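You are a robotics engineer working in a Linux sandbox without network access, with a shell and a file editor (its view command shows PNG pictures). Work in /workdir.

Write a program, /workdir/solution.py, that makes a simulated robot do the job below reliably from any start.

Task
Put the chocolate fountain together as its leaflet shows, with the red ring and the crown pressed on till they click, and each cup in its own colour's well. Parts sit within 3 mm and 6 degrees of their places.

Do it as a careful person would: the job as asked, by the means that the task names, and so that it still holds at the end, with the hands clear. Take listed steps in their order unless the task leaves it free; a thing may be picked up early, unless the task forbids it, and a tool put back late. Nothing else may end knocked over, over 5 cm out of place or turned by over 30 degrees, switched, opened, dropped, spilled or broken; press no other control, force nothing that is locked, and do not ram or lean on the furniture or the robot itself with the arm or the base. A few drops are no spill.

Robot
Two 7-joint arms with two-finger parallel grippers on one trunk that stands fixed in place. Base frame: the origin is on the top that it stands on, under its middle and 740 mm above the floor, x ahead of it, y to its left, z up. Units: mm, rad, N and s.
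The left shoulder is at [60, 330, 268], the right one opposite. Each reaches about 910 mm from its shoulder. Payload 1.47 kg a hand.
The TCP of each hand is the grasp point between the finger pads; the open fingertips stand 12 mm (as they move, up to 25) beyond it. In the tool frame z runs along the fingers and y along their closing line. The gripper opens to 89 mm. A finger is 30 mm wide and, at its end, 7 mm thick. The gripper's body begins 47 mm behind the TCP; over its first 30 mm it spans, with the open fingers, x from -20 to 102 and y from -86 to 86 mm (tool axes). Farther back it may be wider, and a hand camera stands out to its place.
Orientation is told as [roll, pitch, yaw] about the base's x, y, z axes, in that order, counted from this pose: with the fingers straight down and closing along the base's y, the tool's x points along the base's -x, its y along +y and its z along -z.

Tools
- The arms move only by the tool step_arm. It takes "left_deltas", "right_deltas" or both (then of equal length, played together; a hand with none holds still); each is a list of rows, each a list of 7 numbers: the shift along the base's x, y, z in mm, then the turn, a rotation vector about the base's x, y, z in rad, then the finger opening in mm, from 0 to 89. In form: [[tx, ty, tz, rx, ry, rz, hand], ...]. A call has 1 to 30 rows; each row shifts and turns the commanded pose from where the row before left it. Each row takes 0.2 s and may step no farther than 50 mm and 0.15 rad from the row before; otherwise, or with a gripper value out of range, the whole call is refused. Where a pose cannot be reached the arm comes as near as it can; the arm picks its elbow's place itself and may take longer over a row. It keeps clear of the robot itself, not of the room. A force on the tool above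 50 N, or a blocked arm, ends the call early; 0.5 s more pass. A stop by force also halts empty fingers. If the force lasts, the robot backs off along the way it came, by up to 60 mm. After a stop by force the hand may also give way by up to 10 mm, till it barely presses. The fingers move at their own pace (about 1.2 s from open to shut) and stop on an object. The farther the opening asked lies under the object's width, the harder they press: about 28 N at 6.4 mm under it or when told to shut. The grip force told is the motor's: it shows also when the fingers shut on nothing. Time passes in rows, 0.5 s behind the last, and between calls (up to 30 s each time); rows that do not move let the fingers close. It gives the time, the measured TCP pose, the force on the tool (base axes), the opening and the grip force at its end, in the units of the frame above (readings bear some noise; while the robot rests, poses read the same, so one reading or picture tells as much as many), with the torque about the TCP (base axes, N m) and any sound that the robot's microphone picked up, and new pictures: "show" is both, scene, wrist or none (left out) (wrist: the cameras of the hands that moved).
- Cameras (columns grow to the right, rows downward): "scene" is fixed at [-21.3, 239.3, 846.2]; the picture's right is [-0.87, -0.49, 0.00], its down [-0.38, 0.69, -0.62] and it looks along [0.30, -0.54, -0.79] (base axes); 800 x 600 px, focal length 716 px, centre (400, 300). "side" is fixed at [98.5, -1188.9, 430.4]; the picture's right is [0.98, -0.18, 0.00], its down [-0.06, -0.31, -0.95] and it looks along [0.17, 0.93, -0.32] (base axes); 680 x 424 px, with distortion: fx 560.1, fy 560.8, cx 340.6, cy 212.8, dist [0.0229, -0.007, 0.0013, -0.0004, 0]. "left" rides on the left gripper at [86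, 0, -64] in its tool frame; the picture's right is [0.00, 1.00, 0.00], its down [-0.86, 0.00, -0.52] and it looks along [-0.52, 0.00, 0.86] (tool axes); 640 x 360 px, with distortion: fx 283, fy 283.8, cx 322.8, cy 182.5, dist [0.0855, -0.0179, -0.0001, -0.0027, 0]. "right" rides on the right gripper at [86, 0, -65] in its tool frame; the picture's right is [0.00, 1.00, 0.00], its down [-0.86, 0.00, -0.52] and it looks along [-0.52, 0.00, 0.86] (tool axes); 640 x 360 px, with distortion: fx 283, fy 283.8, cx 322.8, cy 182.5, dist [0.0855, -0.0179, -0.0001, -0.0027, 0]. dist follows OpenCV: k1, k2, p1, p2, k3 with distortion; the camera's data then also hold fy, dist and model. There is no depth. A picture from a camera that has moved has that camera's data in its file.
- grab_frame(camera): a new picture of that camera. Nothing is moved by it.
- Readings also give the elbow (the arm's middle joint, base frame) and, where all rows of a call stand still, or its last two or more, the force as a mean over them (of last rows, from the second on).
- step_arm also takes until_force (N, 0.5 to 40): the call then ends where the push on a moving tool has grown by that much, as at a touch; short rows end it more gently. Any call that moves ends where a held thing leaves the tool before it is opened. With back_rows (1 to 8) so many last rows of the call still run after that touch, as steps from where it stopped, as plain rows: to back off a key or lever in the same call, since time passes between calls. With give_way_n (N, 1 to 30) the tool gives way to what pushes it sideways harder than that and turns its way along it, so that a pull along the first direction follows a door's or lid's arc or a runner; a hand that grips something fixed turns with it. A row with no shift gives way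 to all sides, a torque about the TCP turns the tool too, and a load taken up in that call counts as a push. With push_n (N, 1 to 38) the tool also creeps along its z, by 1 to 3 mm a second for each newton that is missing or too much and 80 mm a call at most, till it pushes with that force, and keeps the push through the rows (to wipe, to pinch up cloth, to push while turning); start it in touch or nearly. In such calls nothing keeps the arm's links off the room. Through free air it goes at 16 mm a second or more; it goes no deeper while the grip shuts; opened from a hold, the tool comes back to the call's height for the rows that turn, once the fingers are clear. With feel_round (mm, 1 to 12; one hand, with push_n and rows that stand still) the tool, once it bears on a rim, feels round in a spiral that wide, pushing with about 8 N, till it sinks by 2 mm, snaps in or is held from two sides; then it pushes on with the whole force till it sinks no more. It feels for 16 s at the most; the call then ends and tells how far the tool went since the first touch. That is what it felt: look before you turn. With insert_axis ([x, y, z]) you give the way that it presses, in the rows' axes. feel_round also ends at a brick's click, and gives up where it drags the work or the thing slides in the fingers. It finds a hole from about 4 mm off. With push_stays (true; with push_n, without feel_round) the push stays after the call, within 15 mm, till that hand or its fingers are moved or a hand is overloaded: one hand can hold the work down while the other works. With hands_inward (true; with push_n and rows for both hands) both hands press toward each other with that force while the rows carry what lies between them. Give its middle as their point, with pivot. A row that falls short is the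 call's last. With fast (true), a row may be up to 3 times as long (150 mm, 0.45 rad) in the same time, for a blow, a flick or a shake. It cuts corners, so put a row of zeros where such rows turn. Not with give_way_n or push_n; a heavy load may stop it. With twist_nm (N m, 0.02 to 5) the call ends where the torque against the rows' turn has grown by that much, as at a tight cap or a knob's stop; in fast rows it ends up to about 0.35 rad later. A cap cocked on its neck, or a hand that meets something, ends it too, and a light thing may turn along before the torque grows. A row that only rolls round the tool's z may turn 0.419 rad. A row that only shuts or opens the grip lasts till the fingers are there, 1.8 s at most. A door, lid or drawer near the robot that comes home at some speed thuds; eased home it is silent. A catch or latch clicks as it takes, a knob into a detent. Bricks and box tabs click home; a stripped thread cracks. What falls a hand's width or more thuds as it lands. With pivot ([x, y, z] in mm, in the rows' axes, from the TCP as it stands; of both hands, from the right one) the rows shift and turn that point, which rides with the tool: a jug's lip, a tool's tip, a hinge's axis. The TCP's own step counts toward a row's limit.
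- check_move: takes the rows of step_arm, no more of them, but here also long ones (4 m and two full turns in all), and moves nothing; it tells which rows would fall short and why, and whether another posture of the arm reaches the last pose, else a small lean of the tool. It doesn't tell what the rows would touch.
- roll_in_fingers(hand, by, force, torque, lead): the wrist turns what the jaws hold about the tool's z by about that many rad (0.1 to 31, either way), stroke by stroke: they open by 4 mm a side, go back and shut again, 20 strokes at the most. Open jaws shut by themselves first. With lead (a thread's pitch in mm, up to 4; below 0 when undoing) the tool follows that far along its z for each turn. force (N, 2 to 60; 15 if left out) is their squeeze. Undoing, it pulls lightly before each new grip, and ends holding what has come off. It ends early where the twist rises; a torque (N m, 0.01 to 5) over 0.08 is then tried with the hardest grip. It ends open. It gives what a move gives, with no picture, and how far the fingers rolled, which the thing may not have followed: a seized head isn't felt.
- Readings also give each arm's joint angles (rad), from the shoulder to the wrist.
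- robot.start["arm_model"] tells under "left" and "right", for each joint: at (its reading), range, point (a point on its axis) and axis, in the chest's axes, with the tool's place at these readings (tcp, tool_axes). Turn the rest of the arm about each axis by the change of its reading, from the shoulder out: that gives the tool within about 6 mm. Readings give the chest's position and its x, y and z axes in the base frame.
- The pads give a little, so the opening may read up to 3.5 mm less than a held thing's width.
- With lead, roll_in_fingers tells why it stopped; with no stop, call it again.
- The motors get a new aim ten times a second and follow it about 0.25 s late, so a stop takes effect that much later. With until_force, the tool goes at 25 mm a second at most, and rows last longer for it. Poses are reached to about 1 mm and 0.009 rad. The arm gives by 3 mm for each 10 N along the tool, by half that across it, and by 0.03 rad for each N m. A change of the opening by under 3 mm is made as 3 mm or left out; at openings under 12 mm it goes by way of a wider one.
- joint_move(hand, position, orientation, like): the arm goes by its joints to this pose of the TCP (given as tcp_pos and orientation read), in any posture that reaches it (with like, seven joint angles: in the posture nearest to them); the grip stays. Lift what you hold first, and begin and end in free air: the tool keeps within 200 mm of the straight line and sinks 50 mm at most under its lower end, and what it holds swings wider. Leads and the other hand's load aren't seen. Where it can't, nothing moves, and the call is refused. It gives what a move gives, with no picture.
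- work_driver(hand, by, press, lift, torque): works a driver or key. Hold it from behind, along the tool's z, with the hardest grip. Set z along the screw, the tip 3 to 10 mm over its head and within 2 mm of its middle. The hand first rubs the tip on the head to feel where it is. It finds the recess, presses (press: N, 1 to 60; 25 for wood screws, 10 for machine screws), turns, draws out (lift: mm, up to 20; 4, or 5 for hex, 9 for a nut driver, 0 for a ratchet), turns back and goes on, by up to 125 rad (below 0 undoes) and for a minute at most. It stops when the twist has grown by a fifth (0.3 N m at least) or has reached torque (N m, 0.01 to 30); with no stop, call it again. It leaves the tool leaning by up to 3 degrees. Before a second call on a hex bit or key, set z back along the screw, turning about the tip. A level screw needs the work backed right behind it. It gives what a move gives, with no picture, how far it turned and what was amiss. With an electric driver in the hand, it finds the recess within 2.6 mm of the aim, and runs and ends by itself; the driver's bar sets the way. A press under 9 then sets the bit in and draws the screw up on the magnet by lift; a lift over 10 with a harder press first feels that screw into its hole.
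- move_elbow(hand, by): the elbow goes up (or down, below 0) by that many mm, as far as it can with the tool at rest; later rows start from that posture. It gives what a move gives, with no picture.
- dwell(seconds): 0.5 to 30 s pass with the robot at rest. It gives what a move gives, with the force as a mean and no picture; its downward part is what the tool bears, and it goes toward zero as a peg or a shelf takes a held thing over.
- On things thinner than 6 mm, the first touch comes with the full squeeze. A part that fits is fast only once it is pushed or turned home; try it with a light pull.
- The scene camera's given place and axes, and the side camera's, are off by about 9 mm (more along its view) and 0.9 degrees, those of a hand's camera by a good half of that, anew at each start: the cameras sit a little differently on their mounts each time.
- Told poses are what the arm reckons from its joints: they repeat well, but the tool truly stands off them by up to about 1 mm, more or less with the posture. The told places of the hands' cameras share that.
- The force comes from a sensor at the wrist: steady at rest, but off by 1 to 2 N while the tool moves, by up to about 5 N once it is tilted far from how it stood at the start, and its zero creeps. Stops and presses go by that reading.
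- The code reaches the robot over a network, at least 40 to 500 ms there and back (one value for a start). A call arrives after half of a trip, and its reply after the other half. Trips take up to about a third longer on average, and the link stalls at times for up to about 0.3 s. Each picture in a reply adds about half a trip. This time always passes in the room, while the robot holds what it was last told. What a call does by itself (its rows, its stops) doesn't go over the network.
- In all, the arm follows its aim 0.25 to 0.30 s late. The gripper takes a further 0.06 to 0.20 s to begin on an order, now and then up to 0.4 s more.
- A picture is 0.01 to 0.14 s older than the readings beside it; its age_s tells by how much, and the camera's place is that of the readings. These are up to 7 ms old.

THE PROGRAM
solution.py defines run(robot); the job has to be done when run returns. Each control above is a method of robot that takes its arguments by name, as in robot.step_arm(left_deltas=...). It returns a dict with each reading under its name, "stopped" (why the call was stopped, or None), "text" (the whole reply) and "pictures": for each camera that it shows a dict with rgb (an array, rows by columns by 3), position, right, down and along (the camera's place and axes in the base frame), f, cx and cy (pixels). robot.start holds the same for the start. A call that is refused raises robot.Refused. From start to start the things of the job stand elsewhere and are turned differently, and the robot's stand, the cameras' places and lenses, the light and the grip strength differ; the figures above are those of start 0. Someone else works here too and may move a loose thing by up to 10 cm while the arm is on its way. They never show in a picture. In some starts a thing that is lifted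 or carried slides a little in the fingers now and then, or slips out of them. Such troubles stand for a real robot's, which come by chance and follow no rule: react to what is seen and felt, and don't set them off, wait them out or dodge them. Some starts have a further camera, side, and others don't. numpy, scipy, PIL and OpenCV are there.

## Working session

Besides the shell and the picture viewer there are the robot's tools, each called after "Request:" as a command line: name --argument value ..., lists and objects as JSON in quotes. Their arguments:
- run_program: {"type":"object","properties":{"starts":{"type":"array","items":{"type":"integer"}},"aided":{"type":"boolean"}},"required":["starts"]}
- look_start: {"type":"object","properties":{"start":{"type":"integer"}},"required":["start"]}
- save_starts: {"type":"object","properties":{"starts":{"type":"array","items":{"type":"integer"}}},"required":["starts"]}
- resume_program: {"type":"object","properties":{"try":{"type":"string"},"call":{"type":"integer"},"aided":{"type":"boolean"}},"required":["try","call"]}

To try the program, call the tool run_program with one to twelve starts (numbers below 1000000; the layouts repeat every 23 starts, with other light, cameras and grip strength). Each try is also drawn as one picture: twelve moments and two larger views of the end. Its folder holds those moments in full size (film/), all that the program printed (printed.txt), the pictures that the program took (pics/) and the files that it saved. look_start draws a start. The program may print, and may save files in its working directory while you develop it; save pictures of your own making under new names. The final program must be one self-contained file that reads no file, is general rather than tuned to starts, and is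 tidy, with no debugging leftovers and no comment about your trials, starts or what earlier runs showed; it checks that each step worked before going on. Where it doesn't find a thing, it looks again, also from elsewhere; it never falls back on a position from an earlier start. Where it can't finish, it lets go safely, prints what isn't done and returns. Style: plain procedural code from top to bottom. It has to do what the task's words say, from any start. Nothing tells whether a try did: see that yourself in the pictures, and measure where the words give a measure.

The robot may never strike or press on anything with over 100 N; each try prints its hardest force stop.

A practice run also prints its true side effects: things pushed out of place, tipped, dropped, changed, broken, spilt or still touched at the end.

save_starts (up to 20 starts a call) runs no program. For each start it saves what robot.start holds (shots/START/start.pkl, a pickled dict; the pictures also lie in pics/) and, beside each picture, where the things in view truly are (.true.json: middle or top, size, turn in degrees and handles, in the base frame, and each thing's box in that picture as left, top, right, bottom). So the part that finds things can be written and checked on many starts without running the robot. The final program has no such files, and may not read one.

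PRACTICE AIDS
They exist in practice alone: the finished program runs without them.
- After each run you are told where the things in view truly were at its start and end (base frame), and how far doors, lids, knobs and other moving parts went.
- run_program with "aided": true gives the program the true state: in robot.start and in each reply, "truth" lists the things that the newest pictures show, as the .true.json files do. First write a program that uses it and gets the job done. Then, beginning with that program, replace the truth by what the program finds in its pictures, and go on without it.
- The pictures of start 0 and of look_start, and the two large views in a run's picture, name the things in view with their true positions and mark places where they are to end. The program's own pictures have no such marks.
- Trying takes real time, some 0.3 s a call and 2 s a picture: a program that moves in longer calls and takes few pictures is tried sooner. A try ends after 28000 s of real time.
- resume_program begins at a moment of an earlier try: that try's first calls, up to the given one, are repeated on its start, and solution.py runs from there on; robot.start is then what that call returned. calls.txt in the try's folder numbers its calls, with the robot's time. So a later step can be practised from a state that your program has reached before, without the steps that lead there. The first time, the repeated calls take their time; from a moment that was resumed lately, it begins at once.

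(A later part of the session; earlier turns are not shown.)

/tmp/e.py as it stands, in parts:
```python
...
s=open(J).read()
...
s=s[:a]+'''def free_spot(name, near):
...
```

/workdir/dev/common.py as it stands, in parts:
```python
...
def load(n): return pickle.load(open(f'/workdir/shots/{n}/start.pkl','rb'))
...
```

View /tmp/s.png

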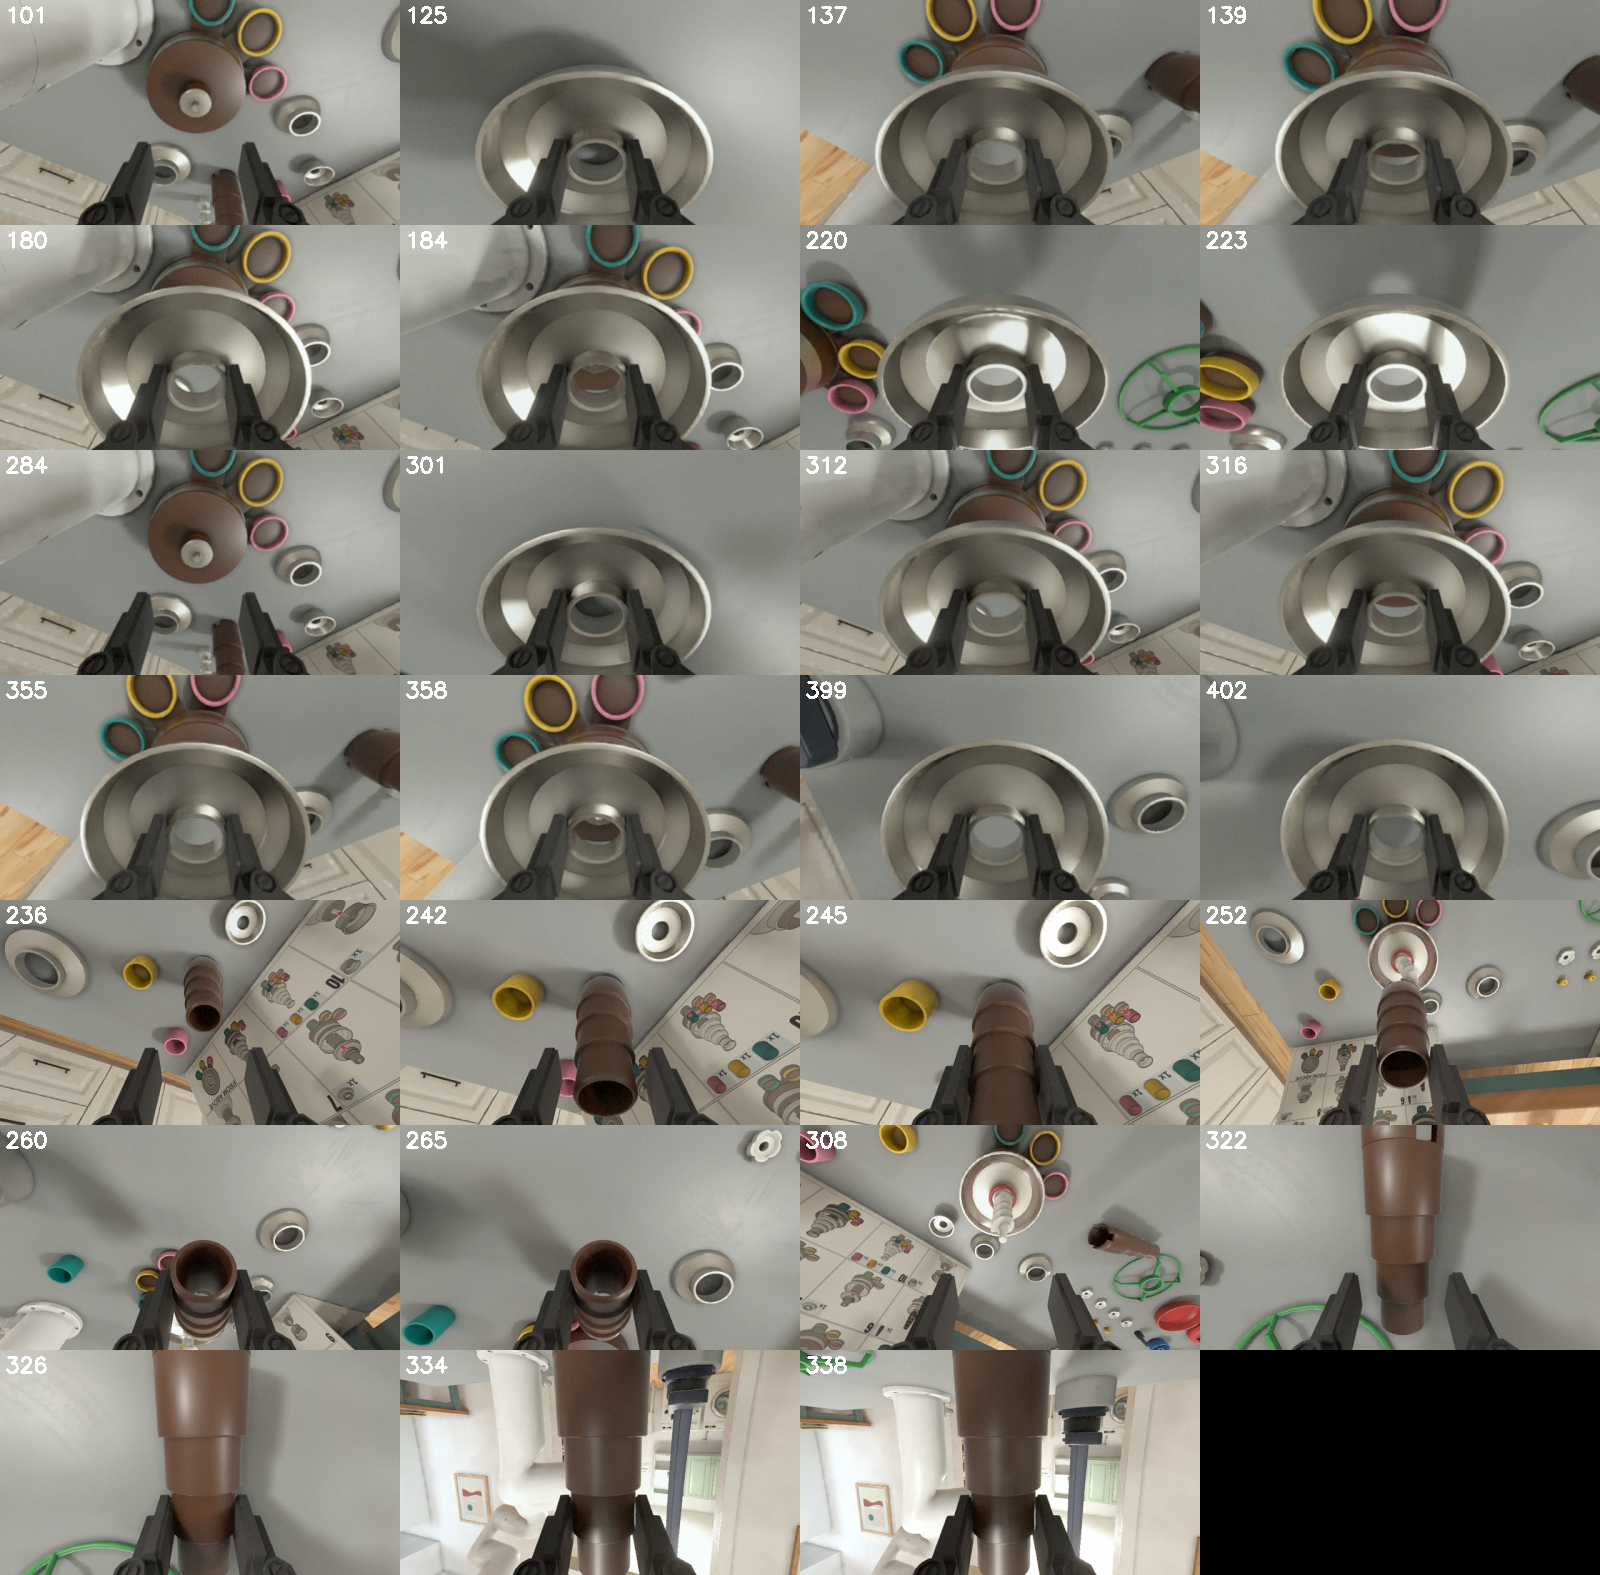

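```bash
cd /workdir && cat > solution.py <<'E'
def tell(r):
    print([(t.get("name"), t.get("middle"), t.get("turn", t.get("turned"))) for t in (r.get("truth") or []) if any(k in str(t.get("name")) for k in ("sealing", "auger", "fountain base"))])


def run(robot):
    print(str(robot.start.get("truth"))[:300])
    tell(robot.start)
    w = robot.start["right_gripper_width"]
    tell(robot.grab_frame(camera="scene"))
    tell(robot.grab_frame(camera="right"))
    if robot.start["right_tcp_pos"][2] > 300:
        for d in ([25, 0], [0, -25], [0, -25], [0, -25]):
            tell(robot.step_arm(right_deltas=[[d[0], d[1], 0, 0, 0, 0, min(w, 89)]] * 3, show="both"))
E
tail -2 runs/039_start199/calls.txt
```

```text
607 983.6 s step_arm
608 988.8 s step_arm
```

Request:
resume_program --try "039_start199" --call 608 --aided true

```text
start 199: the program ran to its end; ended at 995 s after 6 calls; force stops 0; side effects: none; picture: runs/040_start199/film.png
truly, at the start (base frame, mm): fountain base middle [241.0, -65.0, 44.0], turned 1.0 degrees; fountain bowl middle [188.0, 118.0, 14.0], turned -95.0 degrees; fountain auger middle [418.0, -247.0, 61.0], turned -93.0 degrees; fountain tower middle [444.0, -325.0, 68.0], turned -117.0 degrees; large fountain tier middle [210.0, -252.0, 14.0], turned -63.0 degrees; medium fountain tier middle [457.0, 116.0, 14.0], turned -114.0 degrees; small fountain tier middle [444.0, -21.0, 14.0], turned -87.0 degrees; topping cup middle [196.0, -358.0, 17.0], turned 89.0 degrees; topping cup middle [378.0, -108.0, 17.0], turned 162.0 degrees; topping cup middle [359.0, -242.0, 17.0], turned -148.0 degrees; sealing ring middle [317.0, 145.0, 5.0], turned -123.0 degrees; fountain crown middle [449.0, -169.0, 12.0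], turned 4.0 degrees; spinner crank middle [764.0, 50.0, 288.0], turned to 0.0 degrees (shut 0.0, open 360.0); fountain leaflet middle [630.0, -171.0, 133.0], turned -92.0 degrees; lid middle [770.0, 230.0, 354.0], turned 170.0 degrees; salad oil bottle middle [770.0, 230.0, 259.0], turned 170.0 degrees
truly, at the end (base frame, mm): fountain base middle [241.0, -65.0, 44.0], turned 1.0 degrees; fountain bowl middle [240.0, -37.0, 64.0], turned -146.0 degrees; fountain auger middle [241.0, -38.0, 137.0], turned -61.0 degrees; fountain tower middle [241.0, -37.0, 122.0], turned -56.0 degrees; large fountain tier middle [241.0, -37.0, 108.0], turned -21.0 degrees; medium fountain tier middle [241.0, -37.0, 138.0], turned -95.0 degrees; small fountain tier middle [240.0, -37.0, 166.0], turned -47.0 degrees; topping cup middle [182.0, -110.0, 27.0], turned 78.0 degrees; topping cup middle [242.0, -132.0, 27.0], turned -169.0 degrees; topping cup middle [303.0, -109.0, 27.0], turned -119.0 degrees; fountain crown middle [241.0, -37.0, 194.0], turned 29.0 degrees; perch ring middle [280.0, 380.0, 12.0], turned -90.0 degrees; feeder flower middle [405.0, 433.0, 5.0], turned -73.0 degrees; feeder basin middle [295.0, 550.0, 12.0], turned -90.0 degrees; feeder flower middle [405.0, 372.0, 5.0], turned -56.0 degrees; feeder flower middle [405.0, 494.0, 5.0], turned -90.0 degrees
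truly, parts that move: spinner crank turns from 0 (shut) to 360 (open) degrees: 0 at the start, 0 to 0 on the way, 0 at the end
[{'name': 'fountain base', 'centre': [241.0, -65.0, 44.0], 'size': [169.0, 182.0, 87.0], 'yaw': 1.0, 'tilt': 0, 'foot_top_z': [0.0, 87.0]}, {'name': 'fountain bowl', 'centre': [240.0, -37.0, 64.0], 'size': [132.0, 132.0, 28.0], 'yaw': -146.0, 'tilt': 0, 'foot_top_z': [50.0, 78.0]}, {'name': 'fountai
[('fountain base', None, None), ('fountain auger', None, None), ('sealing ring', None, None)]
[('fountain base', None, None), ('fountain auger', None, None)]
[('fountain base', None, None), ('fountain auger', None, None)]
[('fountain base', None, None), ('fountain auger', None, None)]
[('fountain base', None, None), ('fountain auger', None, None)]
[('fountain base', None, None), ('fountain auger', None, None)]
[('fountain base', None, None), ('fountain auger', None, None)]
```

Request:
resume_program --try "039_start193" --call 209 --aided true

```text
start 193: the program ran to its end; ended at 343 s after 2 calls; force stops 0; side effects: none; picture: runs/041_start193/film.png
truly, at the start (base frame, mm): fountain base middle [317.0, -288.0, 44.0], turned -90.0 degrees; fountain bowl middle [271.0, -99.0, 14.0], turned -86.0 degrees; fountain auger middle [295.0, -427.0, 61.0], turned -122.0 degrees; fountain tower middle [396.0, -478.0, 68.0], turned 4.0 degrees; large fountain tier middle [178.0, -510.0, 14.0], turned -163.0 degrees; medium fountain tier middle [472.0, -119.0, 14.0], turned -89.0 degrees; small fountain tier middle [468.0, -238.0, 14.0], turned -92.0 degrees; topping cup middle [394.0, -552.0, 17.0], turned 13.0 degrees; topping cup middle [471.0, -464.0, 17.0], turned 143.0 degrees; topping cup middle [165.0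, -260.0, 17.0], turned -139.0 degrees; sealing ring middle [473.0, -1.0, 5.0], turned 31.0 degrees; fountain crown middle [477.0, -362.0, 12.0], turned -93.0 degrees; fountain leaflet middle [628.0, -374.0, 133.0], turned -90.0 degrees; feeder flower middle [406.0, 112.0, 5.0], turned -39.0 degrees; bee guard middle [462.0, 120.0, 7.0], turned -90.0 degrees; perch ring middle [280.0, 180.0, 12.0], turned -90.0 degrees
truly, at the end (base frame, mm): fountain base middle [317.0, -288.0, 44.0], turned -90.0 degrees; fountain bowl middle [345.0, -288.0, 64.0], turned -116.0 degrees; fountain auger middle [345.0, -288.0, 137.0], turned -96.0 degrees; fountain tower middle [396.0, -478.0, 68.0], turned 4.0 degrees; large fountain tier middle [178.0, -510.0, 14.0], turned -163.0 degrees; medium fountain tier middle [472.0, -119.0, 14.0], turned -89.0 degrees; small fountain tier middle [468.0, -238.0, 14.0], turned -92.0 degrees; topping cup middle [394.0, -552.0, 17.0], turned 13.0 degrees; topping cup middle [471.0, -464.0, 17.0], turned 143.0 degrees; topping cup middle [165.0, -260.0, 17.0], turned -139.0 degrees; sealing ring middle [344.0, -288.0, 71.0], turned -9.0 degrees; fountain crown middle [477.0, -362.0, 12.0], turned -93.0 degrees; fountain leaflet middle [628.0, -374.0, 133.0], turned -90.0 degrees; feeder basin middle [295.0, 350.0, 12.0], turned -90.0 degrees; ant moat middle [400.0, 455.0, 11.0], turned -90.0 degrees; feeder flower middle [405.0, 294.0, 5.0], turned -90.0 degrees
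truly, parts that move: spinner crank turns from 0 (shut) to 360 (open) degrees: 0 at the start, 0 to 0 on the way, 0 at the end
[{'name': 'fountain base', 'centre': [317.0, -288.0, 44.0], 'size': [169.0, 182.0, 87.0], 'yaw': -90.0, 'tilt': 0, 'foot_top_z': [0.0, 87.0]}, {'name': 'fountain bowl', 'centre': [345.0, -288.0, 64.0], 'size': [132.0, 132.0, 28.0], 'yaw': -116.0, 'tilt': 0, 'foot_top_z': [50.0, 78.0]}, {'name': 'fou
[('fountain base', None, None), ('fountain auger', None, None), ('sealing ring', None, None)]
[('fountain base', None, None), ('fountain auger', None, None), ('sealing ring', None, None)]
[('fountain base', None, None), ('fountain auger', None, None), ('sealing ring', None, None)]
```

```bash
cd /workdir && cp solution.py dev/probe.py && cp dev/final_v11.py solution.py
```

```text
(no output)
```

```bash
cd /workdir && cat > solution.py <<'E'
import numpy as np


def tell(tag, r):
    print(tag, np.round(np.degrees(r["right_orientation"][2]), 1), r["right_gripper_width"], r["right_wrist_torque"], str(r["stopped"])[:60],
          [(t["name"][-5:], t["centre"], t["yaw"], t["tilt"]) for t in (r.get("truth") or []) if any(k in t["name"] for k in ("sealing", "auger"))])


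def run(robot):
    tell("start", robot.start)
    if robot.start["right_tcp_pos"][2] > 300:
        return
    for way in (1, -1, 1, -1):
        tell(way, robot.step_arm(right_deltas=[[0, 0, 0, 0, 0, 0.016 * way, 16.6]] * 30, twist_nm=0.06, pivot=[0, 0, -80], show="wrist"))
    tell("back", robot.step_arm(right_deltas=[[0, 0, 0, 0, 0, 0.07, 16.6]] * 3, show="wrist"))
    tell("open", robot.step_arm(right_deltas=[[0, 0, 0, 0, 0, 0, 51.6]], show="wrist"))
E
```

```text
(no output)
```

Request:
resume_program --try "039_start199" --call 608 --aided true

```text
start 199: the program ran to its end; ended at 989 s after 0 calls; force stops 0; side effects: none; picture: runs/042_start199/film.png
truly, at the start (base frame, mm): fountain base middle [241.0, -65.0, 44.0], turned 1.0 degrees; fountain bowl middle [188.0, 118.0, 14.0], turned -95.0 degrees; fountain auger middle [418.0, -247.0, 61.0], turned -93.0 degrees; fountain tower middle [444.0, -325.0, 68.0], turned -117.0 degrees; large fountain tier middle [210.0, -252.0, 14.0], turned -63.0 degrees; medium fountain tier middle [457.0, 116.0, 14.0], turned -114.0 degrees; small fountain tier middle [444.0, -21.0, 14.0], turned -87.0 degrees; topping cup middle [196.0, -358.0, 17.0], turned 89.0 degrees; topping cup middle [378.0, -108.0, 17.0], turned 162.0 degrees; topping cup middle [359.0, -242.0, 17.0], turned -148.0 degrees; sealing ring middle [317.0, 145.0, 5.0], turned -123.0 degrees; fountain crown middle [449.0, -169.0, 12.0], turned 4.0 degrees; spinner crank middle [764.0, 50.0, 288.0], turned to 0.0 degrees (shut 0.0, open 360.0); fountain leaflet middle [630.0, -171.0, 133.0], turned -92.0 degrees; lid middle [770.0, 230.0, 354.0], turned 170.0 degrees; salad oil bottle middle [770.0, 230.0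, 259.0], turned 170.0 degrees
truly, at the end (base frame, mm): fountain base middle [241.0, -65.0, 44.0], turned 1.0 degrees; fountain bowl middle [240.0, -37.0, 64.0], turned -146.0 degrees; fountain auger middle [241.0, -38.0, 137.0], turned -61.0 degrees; fountain tower middle [241.0, -37.0, 122.0], turned -56.0 degrees; large fountain tier middle [241.0, -37.0, 108.0], turned -21.0 degrees; medium fountain tier middle [241.0, -37.0, 138.0], turned -95.0 degrees; small fountain tier middle [240.0, -37.0, 166.0], turned -47.0 degrees; topping cup middle [182.0, -110.0, 27.0], turned 78.0 degrees; topping cup middle [242.0, -132.0, 27.0], turned -169.0 degrees; topping cup middle [303.0, -109.0, 27.0], turned -119.0 degrees; fountain crown middle [241.0, -37.0, 194.0], turned 29.0 degrees; perch ring middle [280.0, 380.0, 12.0], turned -90.0 degrees; feeder flower middle [405.0, 433.0, 5.0], turned -73.0 degrees; feeder basin middle [295.0, 550.0, 12.0], turned -90.0 degrees; feeder flower middle [405.0, 372.0, 5.0], turned -56.0 degrees; feeder flower middle [405.0, 494.0, 5.0], turned -90.0 degrees
truly, parts that move: spinner crank turns from 0 (shut) to 360 (open) degrees: 0 at the start, 0 to 0 on the way, 0 at the end
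start -60.1 59.8 [-0.16, 0.06, 0.0] None [('auger', [241.0, -38.0, 137.0], -61.0, 0)]
```

Request:
resume_program --try "039_start193" --call 203 --aided true

```text
start 193: the program ran to its end; ended at 352 s after 6 calls; force stops 0; side effects: none; picture: runs/043_start193/film.png
truly, at the start (base frame, mm): fountain base middle [317.0, -288.0, 44.0], turned -90.0 degrees; fountain bowl middle [271.0, -99.0, 14.0], turned -86.0 degrees; fountain auger middle [295.0, -427.0, 61.0], turned -122.0 degrees; fountain tower middle [396.0, -478.0, 68.0], turned 4.0 degrees; large fountain tier middle [178.0, -510.0, 14.0], turned -163.0 degrees; medium fountain tier middle [472.0, -119.0, 14.0], turned -89.0 degrees; small fountain tier middle [468.0, -238.0, 14.0], turned -92.0 degrees; topping cup middle [394.0, -552.0, 17.0], turned 13.0 degrees; topping cup middle [471.0, -464.0, 17.0], turned 143.0 degrees; topping cup middle [165.0, -260.0, 17.0], turned -139.0 degrees; sealing ring middle [473.0, -1.0, 5.0], turned 31.0 degrees; fountain crown middle [477.0, -362.0, 12.0], turned -93.0 degrees; fountain leaflet middle [628.0, -374.0, 133.0], turned -90.0 degrees; feeder flower middle [406.0, 112.0, 5.0], turned -39.0 degrees; bee guard middle [462.0, 120.0, 7.0], turned -90.0 degrees; perch ring middle [280.0, 180.0, 12.0], turned -90.0 degrees
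truly, at the end (base frame, mm): fountain base middle [317.0, -288.0, 44.0], turned -90.0 degrees; fountain bowl middle [345.0, -288.0, 64.0], turned -116.0 degrees; fountain auger middle [345.0, -288.0, 137.0], turned -93.0 degrees; fountain tower middle [396.0, -478.0, 68.0], turned 4.0 degrees; large fountain tier middle [178.0, -510.0, 14.0], turned -163.0 degrees; medium fountain tier middle [472.0, -119.0, 14.0], turned -89.0 degrees; small fountain tier middle [468.0, -238.0, 14.0], turned -92.0 degrees; topping cup middle [394.0, -552.0, 17.0], turned 13.0 degrees; topping cup middle [471.0, -464.0, 17.0], turned 143.0 degrees; topping cup middle [165.0, -260.0, 17.0], turned -139.0 degrees; sealing ring middle [344.0, -288.0, 71.0], turned -9.0 degrees; fountain crown middle [477.0, -362.0, 12.0], turned -93.0 degrees; fountain leaflet middle [628.0, -374.0, 133.0], turned -90.0 degrees; feeder basin middle [295.0, 350.0, 12.0], turned -90.0 degrees; ant moat middle [400.0, 455.0, 11.0], turned -90.0 degrees; feeder flower middle [405.0, 294.0, 5.0], turned -90.0 degrees
truly, parts that move: spinner crank turns from 0 (shut) to 360 (open) degrees: 0 at the start, 0 to 0 on the way, 0 at the end
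start 135.3 25.5 [-0.05, 0.12, 0.0] None [('auger', [344.0, -288.0, 137.0], -97.0, 0), (' ring', [344.0, -288.0, 71.0], -9.0, 0)]
1 154.0 25.5 [-0.07, 0.03, -0.03] stopped in row 23 (right hand): the torque grew by the amoun [('auger', [344.0, -288.0, 137.0], -79.0, 0), (' ring', [344.0, -288.0, 71.0], -9.0, 0)]
-1 130.6 25.5 [-0.02, 0.09, 0.02] stopped in row 27 (right hand): the torque grew by the amoun [('auger', [344.0, -288.0, 137.0], -102.0, 0), (' ring', [344.0, -288.0, 71.0], -9.0, 0)]
1 155.1 25.5 [-0.01, 0.11, -0.03] stopped in row 29 (right hand): the torque grew by the amoun [('auger', [344.0, -288.0, 137.0], -78.0, 0), (' ring', [344.0, -288.0, 71.0], -9.0, 0)]
-1 130.4 25.5 [0.03, 0.07, 0.05] stopped in row 29 (right hand): the torque grew by the amoun [('auger', [344.0, -288.0, 137.0], -102.0, 0), (' ring', [344.0, -288.0, 71.0], -9.0, 0)]
back 142.5 25.2 [0.0, 0.07, -0.01] None [('auger', [345.0, -288.0, 137.0], -93.0, 0), (' ring', [344.0, -288.0, 71.0], -9.0, 0)]
open 142.4 52.0 [0.02, 0.09, -0.01] None [('auger', [345.0, -288.0, 137.0], -93.0, 0), (' ring', [344.0, -288.0, 71.0], -9.0, 0)]
```

```bash
cd /workdir && cp solution.py dev/probe.py && cp dev/final_v11.py solution.py
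```

```text
(no output)
```

```bash
cd /workdir && ls runs/039_start199/pics | head -8 && cat > solution.py <<'E'
import numpy as np


def tell(tag, r, key="auger"):
    print(tag, np.round(np.degrees(r["right_orientation"][2]), 1), r["right_gripper_width"],
          [(t["centre"], t["yaw"], t["tilt"]) for t in (r.get("truth") or []) if key in t["name"]])


def run(robot):
    if robot.start["right_tcp_pos"][2] > 300:
        tell("start", robot.start, "sealing")
        for camera in ("side", "left", "scene"):
            try:
                tell(camera, robot.grab_frame(camera=camera), "sealing")
            except robot.Refused:
                pass
        for d in ([-20, 0], [-20, 0], [-20, 0], [0, -25], [0, -25], [20, -20], [25, 0], [25, 0], [25, 0]):
            tell(d, robot.step_arm(right_deltas=[[d[0], d[1], 0, 0, 0, 0, 60]] * 2, show="both"), "sealing")
        return
    for count in (14, 14, 3, 14, 3):
        for way in (1, -1):
            tell(way, robot.step_arm(right_deltas=[[0, 0, 0, 0, 0, 0.016 * way, 16.6]] * 30, twist_nm=0.06, pivot=[0, 0, -80], show="wrist"))
        tell(f"back in {count}", robot.step_arm(right_deltas=[[0, 0, 0, 0, 0, 0.21 / count, 16.6]] * count, pivot=[0, 0, -80], show="wrist"))
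E
```

```text
000_left.json
000_left.png
000_right.json
000_right.png
000_scene.json
000_scene.png
000_side.json
000_side.png
```

Request:
resume_program --try "039_start193" --call 203 --aided true

```text
start 193: the program ran to its end; ended at 391 s after 15 calls; force stops 0; side effects: fountain auger is still touched; picture: runs/044_start193/film.png
truly, at the start (base frame, mm): fountain base middle [317.0, -288.0, 44.0], turned -90.0 degrees; fountain bowl middle [271.0, -99.0, 14.0], turned -86.0 degrees; fountain auger middle [295.0, -427.0, 61.0], turned -122.0 degrees; fountain tower middle [396.0, -478.0, 68.0], turned 4.0 degrees; large fountain tier middle [178.0, -510.0, 14.0], turned -163.0 degrees; medium fountain tier middle [472.0, -119.0, 14.0], turned -89.0 degrees; small fountain tier middle [468.0, -238.0, 14.0], turned -92.0 degrees; topping cup middle [394.0, -552.0, 17.0], turned 13.0 degrees; topping cup middle [471.0, -464.0, 17.0], turned 143.0 degrees; topping cup middle [165.0, -260.0, 17.0], turned -139.0 degrees; sealing ring middle [473.0, -1.0, 5.0], turned 31.0 degrees; fountain crown middle [477.0, -362.0, 12.0], turned -93.0 degrees; fountain leaflet middle [628.0, -374.0, 133.0], turned -90.0 degrees; feeder flower middle [406.0, 112.0, 5.0], turned -39.0 degrees; bee guard middle [462.0, 120.0, 7.0], turned -90.0 degrees; perch ring middle [280.0, 180.0, 12.0], turned -90.0 degrees
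truly, at the end (base frame, mm): fountain base middle [317.0, -288.0, 44.0], turned -90.0 degrees; fountain bowl middle [345.0, -288.0, 64.0], turned -116.0 degrees; fountain auger middle [345.0, -288.0, 137.0], turned -90.0 degrees; fountain tower middle [396.0, -478.0, 68.0], turned 4.0 degrees; large fountain tier middle [178.0, -510.0, 14.0], turned -163.0 degrees; medium fountain tier middle [472.0, -119.0, 14.0], turned -89.0 degrees; small fountain tier middle [468.0, -238.0, 14.0], turned -92.0 degrees; topping cup middle [394.0, -552.0, 17.0], turned 13.0 degrees; topping cup middle [471.0, -464.0, 17.0], turned 143.0 degrees; topping cup middle [165.0, -260.0, 17.0], turned -139.0 degrees; sealing ring middle [344.0, -288.0, 71.0], turned -9.0 degrees; fountain crown middle [477.0, -362.0, 12.0], turned -93.0 degrees; fountain leaflet middle [628.0, -374.0, 133.0], turned -90.0 degrees; feeder basin middle [295.0, 350.0, 12.0], turned -90.0 degrees; ant moat middle [400.0, 455.0, 11.0], turned -90.0 degrees; feeder flower middle [405.0, 294.0, 5.0], turned -90.0 degrees
1 154.0 25.5 [([344.0, -288.0, 137.0], -79.0, 0)]
-1 130.6 25.5 [([344.0, -288.0, 137.0], -102.0, 0)]
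back in 14 142.6 25.5 [([344.0, -288.0, 137.0], -90.0, 0)]
1 154.9 25.5 [([344.0, -288.0, 137.0], -78.0, 0)]
-1 130.4 25.5 [([344.0, -288.0, 137.0], -102.0, 0)]
back in 14 142.4 25.5 [([345.0, -288.0, 137.0], -90.0, 0)]
1 155.2 25.5 [([344.0, -288.0, 137.0], -78.0, 0)]
-1 131.0 25.5 [([344.0, -288.0, 137.0], -102.0, 0)]
back in 3 143.0 25.2 [([345.0, -288.0, 137.0], -90.0, 0)]
1 155.7 25.2 [([344.0, -288.0, 137.0], -78.0, 0)]
-1 131.4 25.5 [([344.0, -288.0, 137.0], -102.0, 0)]
back in 14 143.6 25.5 [([345.0, -288.0, 137.0], -90.0, 0)]
1 156.3 25.2 [([344.0, -288.0, 137.0], -78.0, 0)]
-1 131.6 25.2 [([344.0, -288.0, 137.0], -102.0, 0)]
back in 3 143.9 25.2 [([345.0, -288.0, 137.0], -90.0, 0)]
```

Request:
resume_program --try "039_start199" --call 608 --aided true

```text
start 199: the program crashed; ended at 989 s after 1 calls; force stops 0; side effects: none; picture: runs/045_start199/film.png
truly, at the start (base frame, mm): fountain base middle [241.0, -65.0, 44.0], turned 1.0 degrees; fountain bowl middle [188.0, 118.0, 14.0], turned -95.0 degrees; fountain auger middle [418.0, -247.0, 61.0], turned -93.0 degrees; fountain tower middle [444.0, -325.0, 68.0], turned -117.0 degrees; large fountain tier middle [210.0, -252.0, 14.0], turned -63.0 degrees; medium fountain tier middle [457.0, 116.0, 14.0], turned -114.0 degrees; small fountain tier middle [444.0, -21.0, 14.0], turned -87.0 degrees; topping cup middle [196.0, -358.0, 17.0], turned 89.0 degrees; topping cup middle [378.0, -108.0, 17.0], turned 162.0 degrees; topping cup middle [359.0, -242.0, 17.0], turned -148.0 degrees; sealing ring middle [317.0, 145.0, 5.0], turned -123.0 degrees; fountain crown middle [449.0, -169.0, 12.0], turned 4.0 degrees; spinner crank middle [764.0, 50.0, 288.0], turned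 to 0.0 degrees (shut 0.0, open 360.0); fountain leaflet middle [630.0, -171.0, 133.0], turned -92.0 degrees; lid middle [770.0, 230.0, 354.0], turned 170.0 degrees; salad oil bottle middle [770.0, 230.0, 259.0], turned 170.0 degrees
truly, at the end (base frame, mm): fountain base middle [241.0, -65.0, 44.0], turned 1.0 degrees; fountain bowl middle [240.0, -37.0, 64.0], turned -146.0 degrees; fountain auger middle [241.0, -38.0, 137.0], turned -61.0 degrees; fountain tower middle [241.0, -37.0, 122.0], turned -56.0 degrees; large fountain tier middle [241.0, -37.0, 108.0], turned -21.0 degrees; medium fountain tier middle [241.0, -37.0, 138.0], turned -95.0 degrees; small fountain tier middle [240.0, -37.0, 166.0], turned -47.0 degrees; topping cup middle [182.0, -110.0, 27.0], turned 78.0 degrees; topping cup middle [242.0, -132.0, 27.0], turned -169.0 degrees; topping cup middle [303.0, -109.0, 27.0], turned -119.0 degrees; fountain crown middle [241.0, -37.0, 194.0], turned 29.0 degrees; perch ring middle [280.0, 380.0, 12.0], turned -90.0 degrees; feeder flower middle [405.0, 433.0, 5.0], turned -73.0 degrees; feeder basin middle [295.0, 550.0, 12.0], turned -90.0 degrees; feeder flower middle [405.0, 372.0, 5.0], turned -56.0 degrees; feeder flower middle [405.0, 494.0, 5.0], turned -90.0 degrees
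truly, parts that move: spinner crank turns from 0 (shut) to 360 (open) degrees: 0 at the start, 0 to 0 on the way, 0 at the end
start -60.1 59.8 []
Traceback (most recent call last):
  File "solution.py", line 14, in run
    tell(camera, robot.grab_frame(camera=camera), "sealing")
    ~~~~^^^^^^^^^^^^^^^^^^^^^^^^^^^^^^^^^^^^^^^^^^^^^^^^^^^^
  File "solution.py", line 5, in tell
    print(tag, np.round(np.degrees(r["right_orientation"][2]), 1), r["right_gripper_width"],
                                   ~^^^^^^^^^^^^^^^^^^^^^
KeyError: 'right_orientation'
```

```bash
cd /workdir && cp solution.py dev/probe.py && cp dev/final_v11.py solution.py
```

```text
(no output)
```

```bash
cd /workdir && sed -n 96,165p runs/039_start191/calls.txt | awk '{printf "%s:%.1f%s ", $1,$2-p,($4=="joint_move"?"J":""); p=$2} END{print ""}'; cat > solution.py <<'E'
def tell(tag, r, keys):
    print(tag, r.get("right_tcp_pos"), r.get("right_force"), str(r.get("stopped"))[:150],
          [(t["name"][-4:], t["centre"], t["yaw"], t["tilt"]) for t in (r.get("truth") or []) if any(k in t["name"] for k in keys)])


def run(robot):
    if robot.start["right_tcp_pos"][2] > 300:
        for camera in ("side", "left", "scene"):
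            tell(camera, robot.grab_frame(camera=camera), ["sealing"])
        for d in ([-30, 0], [-30, 0], [0, -40], [30, -30], [40, 0], [40, 0]):
            tell(d, robot.step_arm(right_deltas=[[d[0], d[1], 0, 0, 0, 0, 60]] * 2, show="both"), ["sealing"])
E
```

```text
96:198.0 97:2.2 98:0.9 99:0.9 100:1.1 101:1.5 102:1.0 103:3.3 104:1.2J 105:2.1 106:1.1J 107:1.9 108:1.6 109:1.0J 110:1.7 111:1.0 112:0.9 113:3.1 114:0.9 115:1.2 116:1.0 117:3.4 118:0.9 119:0.9 120:1.0 121:0.9 122:1.0 123:0.9 124:1.2 125:1.0 126:1.2 127:1.0 128:0.9 129:1.0 130:0.9 131:1.2 132:0.9 133:1.3 134:6.0 135:1.2 136:1.0 137:1.0 138:1.0 139:1.1 140:1.2 141:1.6 142:2.1 143:1.0J 144:1.5 145:1.6 146:1.2J 147:1.5 148:1.6 149:1.0J 150:1.0 151:1.1 152:3.0 153:1.0 154:1.0 155:0.9 156:1.2 157:1.0 158:0.9 159:3.5 160:1.0 161:1.0 162:1.0 163:0.9 164:1.5 165:0.9 
```

Request:
resume_program --try "039_start199" --call 608 --aided true

```text
start 199: the program ran to its end; ended at 997 s after 9 calls; force stops 0; side effects: none; picture: runs/046_start199/film.png
truly, at the start (base frame, mm): fountain base middle [241.0, -65.0, 44.0], turned 1.0 degrees; fountain bowl middle [188.0, 118.0, 14.0], turned -95.0 degrees; fountain auger middle [418.0, -247.0, 61.0], turned -93.0 degrees; fountain tower middle [444.0, -325.0, 68.0], turned -117.0 degrees; large fountain tier middle [210.0, -252.0, 14.0], turned -63.0 degrees; medium fountain tier middle [457.0, 116.0, 14.0], turned -114.0 degrees; small fountain tier middle [444.0, -21.0, 14.0], turned -87.0 degrees; topping cup middle [196.0, -358.0, 17.0], turned 89.0 degrees; topping cup middle [378.0, -108.0, 17.0], turned 162.0 degrees; topping cup middle [359.0, -242.0, 17.0], turned -148.0 degrees; sealing ring middle [317.0, 145.0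, 5.0], turned -123.0 degrees; fountain crown middle [449.0, -169.0, 12.0], turned 4.0 degrees; spinner crank middle [764.0, 50.0, 288.0], turned to 0.0 degrees (shut 0.0, open 360.0); fountain leaflet middle [630.0, -171.0, 133.0], turned -92.0 degrees; lid middle [770.0, 230.0, 354.0], turned 170.0 degrees; salad oil bottle middle [770.0, 230.0, 259.0], turned 170.0 degrees
truly, at the end (base frame, mm): fountain base middle [241.0, -65.0, 44.0], turned 1.0 degrees; fountain bowl middle [240.0, -37.0, 64.0], turned -146.0 degrees; fountain tower middle [241.0, -37.0, 122.0], turned -56.0 degrees; large fountain tier middle [241.0, -37.0, 108.0], turned -21.0 degrees; medium fountain tier middle [241.0, -37.0, 138.0], turned -95.0 degrees; small fountain tier middle [240.0, -37.0, 166.0], turned -47.0 degrees; topping cup middle [182.0, -110.0, 27.0], turned 78.0 degrees; topping cup middle [242.0, -132.0, 27.0], turned -169.0 degrees; topping cup middle [303.0, -109.0, 27.0], turned -119.0 degrees; fountain crown middle [241.0, -37.0, 194.0], turned 29.0 degrees; perch ring middle [280.0, 380.0, 12.0], turned -90.0 degrees; fountain leaflet middle [630.0, -171.0, 133.0], turned -92.0 degrees; feeder flower middle [405.0, 433.0, 5.0], turned -73.0 degrees; feeder basin middle [295.0, 550.0, 12.0], turned -90.0 degrees; feeder flower middle [405.0, 372.0, 5.0], turned -56.0 degrees; feeder flower middle [405.0, 494.0, 5.0], turned -90.0 degrees
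truly, parts that move: spinner crank turns from 0 (shut) to 360 (open) degrees: 0 at the start, 0 to 0 on the way, 0 at the end
side None None None []
left None None None []
scene None None None []
[-30, 0] [180.3, -36.9, 340.8] [0.8, 1.0, 0.4] None []
[-30, 0] [119.9, -36.4, 339.7] [0.2, 1.0, -0.2] None []
[0, -40] [119.8, -116.0, 340.0] [0.3, 1.3, -0.1] None []
[30, -30] [180.4, -176.8, 340.0] [0.4, 0.8, -0.1] None []
[40, 0] [261.0, -176.2, 340.1] [0.9, 1.3, -0.1] None []
[40, 0] [340.2, -176.1, 340.4] [0.4, 0.9, 0.1] None []
```

```bash
cd /workdir && cp solution.py dev/probe.py && cp dev/final_v11.py solution.py
```

```text
(no output)
```

```bash
cd /workdir && cat > solution.py <<'E'
def tell(tag, r):
    print(tag, r.get("right_tcp_pos"), r.get("right_orientation"), r.get("right_force"), r.get("right_wrist_torque"), r.get("right_gripper_width"), str(r.get("stopped"))[:70],
          [(t["name"][-4:], t["centre"], t["yaw"], t["tilt"], t["foot_top_z"]) for t in (r.get("truth") or []) if any(k in t["name"] for k in ("n bowl", "n base"))])


def run(robot):
    tell("start", robot.start)
    for k in range(5):
        tell(k, robot.step_arm(right_deltas=[[0, 0, -1.2, 0, 0, 0, 33]], show="both"))
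    robot.grab_frame(camera="side")
E
```

```text
(no output)
```

Request:
resume_program --try "039_start191" --call 117 --aided true

```text
start 191: the program ran to its end; ended at 237 s after 6 calls; force stops 0; side effects: fountain bowl is still touched; picture: runs/047_start191/film.png
truly, at the start (base frame, mm): fountain base middle [211.0, -314.0, 44.0], turned -178.0 degrees; fountain bowl middle [195.0, -26.0, 14.0], turned 52.0 degrees; fountain auger middle [386.0, -522.0, 61.0], turned -76.0 degrees; fountain tower middle [372.0, -445.0, 68.0], turned 35.0 degrees; large fountain tier middle [260.0, -488.0, 14.0], turned -88.0 degrees; medium fountain tier middle [362.0, -103.0, 14.0], turned -88.0 degrees; small fountain tier middle [356.0, -266.0, 14.0], turned 12.0 degrees; topping cup middle [464.0, -396.0, 17.0], turned 83.0 degrees; topping cup middle [488.0, -578.0, 17.0], turned -25.0 degrees; topping cup middle [449.0, -498.0, 17.0], turned 168.0 degrees; sealing ring middle [566.0, -101.0, 5.0], turned -151.0 degrees; fountain crown middle [471.0, -314.0, 12.0], turned -89.0 degrees; feeder flower middle [406.0, 112.0, 5.0], turned -39.0 degrees; bee guard middle [462.0, 120.0, 7.0], turned -90.0 degrees; fountain leaflet middle [634.0, -380.0, 133.0], turned -90.0 degrees; feeder flower middle [405.0, 172.0, 5.0], turned -56.0 degrees
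truly, at the end (base frame, mm): fountain base middle [204.0, -295.0, 44.0], turned 170.0 degrees; fountain bowl middle [200.0, -322.0, 86.0], turned -19.0 degrees; fountain auger middle [386.0, -522.0, 61.0], turned -76.0 degrees; fountain tower middle [372.0, -445.0, 68.0], turned 35.0 degrees; large fountain tier middle [260.0, -488.0, 14.0], turned -88.0 degrees; medium fountain tier middle [362.0, -103.0, 14.0], turned -88.0 degrees; small fountain tier middle [356.0, -266.0, 14.0], turned 12.0 degrees; topping cup middle [464.0, -396.0, 17.0], turned 83.0 degrees; topping cup middle [488.0, -578.0, 17.0], turned -25.0 degrees; topping cup middle [449.0, -498.0, 17.0], turned 168.0 degrees; sealing ring middle [566.0, -101.0, 5.0], turned -151.0 degrees; fountain crown middle [471.0, -314.0, 12.0], turned -89.0 degrees; ant moat middle [400.0, 455.0, 11.0], turned -90.0 degrees; feeder flower middle [405.0, 294.0, 5.0], turned -90.0 degrees; fountain leaflet middle [634.0, -380.0, 133.0], turned -90.0 degrees; bee guard middle [462.0, 285.0, 7.0], turned -90.0 degrees
truly, parts that move: spinner crank turns from 0 (shut) to 360 (open) degrees: 0 at the start, 0 to 0 on the way, 0 at the end
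start [198.6, -323.1, 104.2] [0.002, 0.002, -2.267] [-0.4, 0.2, -1.8] [0.06, -0.05, 0.0] 41.2 stopped in row 13 (right hand): the force on the tool changed by as mu [('base', [204.0, -295.0, 44.0], 170.0, 0, [0.0, 87.0]), ('bowl', [200.0, -322.0, 88.0], -19.0, 5, [66.0, 110.0])]
0 [198.8, -323.1, 103.8] [0.002, 0.0, -2.265] [0.5, -0.1, -0.5] [0.02, 0.0, 0.01] 41.2 None [('base', [204.0, -295.0, 44.0], 170.0, 0, [0.0, 87.0]), ('bowl', [200.0, -322.0, 88.0], -19.0, 5, [65.0, 110.0])]
1 [198.9, -323.3, 103.5] [-0.002, -0.002, -2.265] [0.6, 0.1, 1.7] [0.02, 0.12, 0.02] 41.2 None [('base', [204.0, -295.0, 44.0], 170.0, 0, [0.0, 87.0]), ('bowl', [200.0, -322.0, 87.0], -19.0, 6, [65.0, 110.0])]
2 [199.0, -323.3, 103.0] [-0.005, -0.003, -2.266] [0.8, 0.6, 4.7] [-0.03, 0.29, 0.06] 41.2 None [('base', [204.0, -295.0, 44.0], 170.0, 0, [0.0, 87.0]), ('bowl', [200.0, -322.0, 87.0], -19.0, 6, [63.0, 110.0])]
3 [199.1, -323.2, 102.5] [-0.005, -0.002, -2.266] [2.9, 2.6, 5.4] [0.06, 0.32, 0.07] 41.2 None [('base', [204.0, -295.0, 44.0], 170.0, 0, [0.0, 87.0]), ('bowl', [200.0, -322.0, 87.0], -19.0, 6, [63.0, 110.0])]
4 [199.1, -323.2, 102.2] [-0.009, -0.004, -2.264] [2.7, 2.8, 7.7] [0.06, 0.39, 0.09] 41.2 None [('base', [204.0, -295.0, 44.0], 170.0, 0, [0.0, 87.0]), ('bowl', [200.0, -322.0, 86.0], -19.0, 6, [63.0, 110.0])]
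```

```bash
cd /workdir && cp solution.py dev/probe.py && cp dev/final_v11.py solution.py
```

```text
(no output)
```

```bash
cd /workdir && ls runs/047_start191/pics | tr '\n' ' '; ls -d runs/* | awk -F'start' '$2%23==7' | tr '\n' ' '; python3 - <<'E'
import cv2,glob,json,numpy as np
T=[]
for cam in ('side','scene'):
    P=sorted(glob.glob(f'runs/047_start191/pics/*_{cam}.png'))
    if not P: continue
    im=cv2.imread(P[-1]); j=json.load(open(P[-1][:-4]+'.json')); d=np.array([140,-325,90])-j['position']
    f=j.get('f',j.get('fx')); c=(j['cx']+f*d@j['right']/(d@j['along']), j['cy']+f*d@j['down']/(d@j['along']))
    T.append(cv2.resize(cv2.getRectSubPix(im,(200,160),c),(600,480),interpolation=cv2.INTER_CUBIC))
im=cv2.imread('runs/039_start191/pics/284_right.png'); T.append(cv2.resize(im[0:240,100:400],(600,480),interpolation=cv2.INTER_CUBIC))
cv2.imwrite('/tmp/s.png',np.hstack(T))
E
```

```text
144_right.json 144_right.png 144_scene.json 144_scene.png 145_right.json 145_right.png 145_scene.json 145_scene.png 146_right.json 146_right.png 146_scene.json 146_scene.png 147_right.json 147_right.png 147_scene.json 147_scene.png 148_right.json 148_right.png 148_scene.json 148_scene.png 149_side.json 149_side.png runs/018_start30 runs/021_start53 runs/023_start76 runs/031_start145 runs/034_start168 runs/038_start4101 runs/039_start191 runs/047_start191 
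```

View /tmp/s.png

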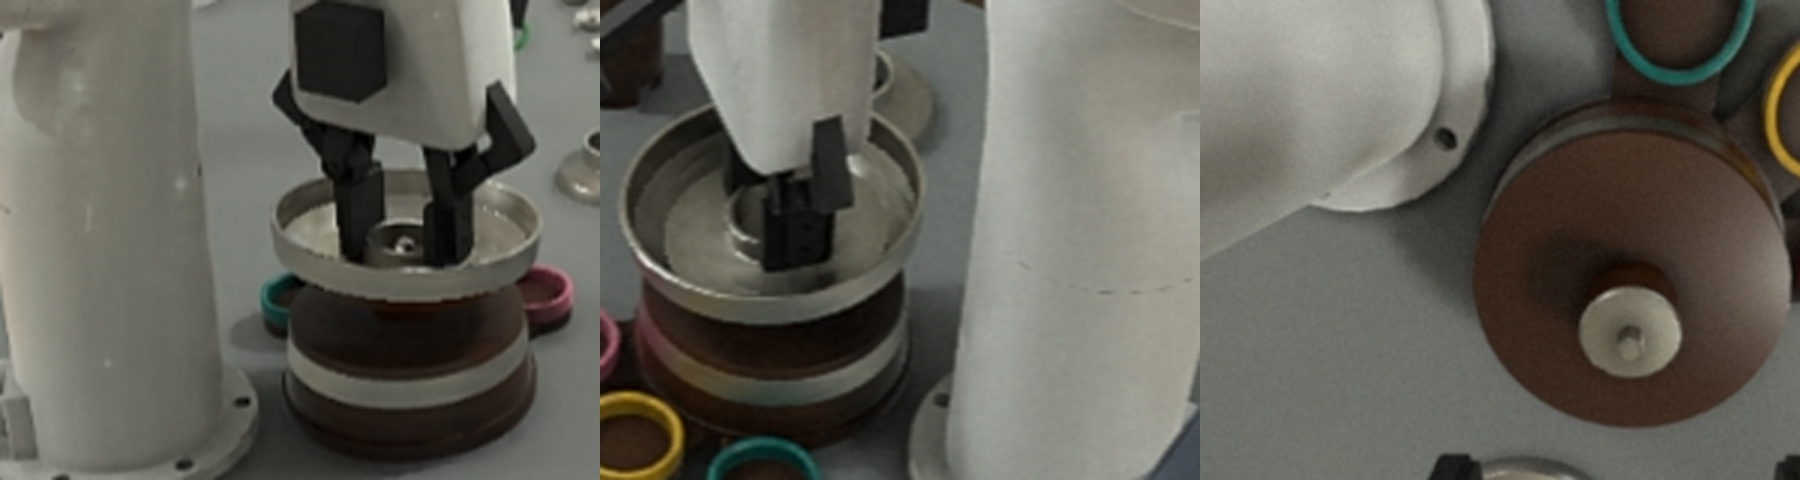

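```bash
cd /workdir
grep -h "stand \|study" runs/018_start30/notes.txt runs/021_start53/notes.txt runs/023_start76/notes.txt | cut -c1-90 | grep -A1 "stand " | head -12; ls shots | head -30 | tr '\n' ' '; python3 - <<'E'
import json,glob,numpy as np
for r in ('031_start145','034_start168'):
    P=sorted(glob.glob(f'runs/{r}/pics/*_right.json'),key=lambda p:int(p.split('/')[-1].split('_')[0]))[-3:]
    print(r,[np.round(json.load(open(p))['position']).tolist() for p in P])
f=sorted(glob.glob('shots/7/pics/*.true.json'))[0]; print(f, open(f).read()[:420])
E
```

```text
 14  107 stand 106.44 140.94 -15 39 -0.20
 20  161 study 3 [197.0 -304.4 0.0] 1.42 ([5.2 -2.0 2.7 2.2 -2.2 3.4] 0.25)
--
 14  108 stand [220.1 171.7 108.4] [224.3 199.1 151.1] -22 38 -0.36
 31  226 study 3 [231.4 -283.1 0.0] 1.61 ([0.9 1.3 -6.4 3.2 0.6 1.5] 0.40)
 31  226 stand [258.9 218.7 158.6] [252.1 213.9 155.1] -10 4 0.00
104  963 study 3 [231.9 -283.2 0.0] 1.61 ([1.0 1.0 -6.3 2.9 0.5 1.3] 0.40)
0 1 10 11 12 13 14 15 16 17 18 19 2 20 21 22 23 24 25 26 27 28 29 3 30 31 32 33 34 35 031_start145 [[148.0, -395.0, 356.0], [289.0, -343.0, 356.0], [161.0, -253.0, 356.0]]
034_start168 [[161.0, -395.0, 356.0], [289.0, -320.0, 356.0], [174.0, -239.0, 356.0]]
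shots/7/pics/000_left.true.json {"time_s": 0.0, "things": [{"name": "fountain base", "centre": [211.0, -314.0, 44.0], "size": [169.0, 182.0, 87.0], "yaw": -178.0, "tilt": 0, "foot_top_z": [0.0, 87.0], "box": [90, -8, 113, -6]}, {"name": "fountain bowl", "centre": [195.0, -26.0, 14.0], "size": [132.0, 132.0, 28.0], "yaw": 52.0, "tilt": 0, "foot_top_z": [0.0, 28.0]}, {"name": "fountain auger", "centre": [386.0, -522.0, 61.0], "size": [26.0, 27.0, 122grep: runs/018_start30/notes.txt: No such file or directory
```

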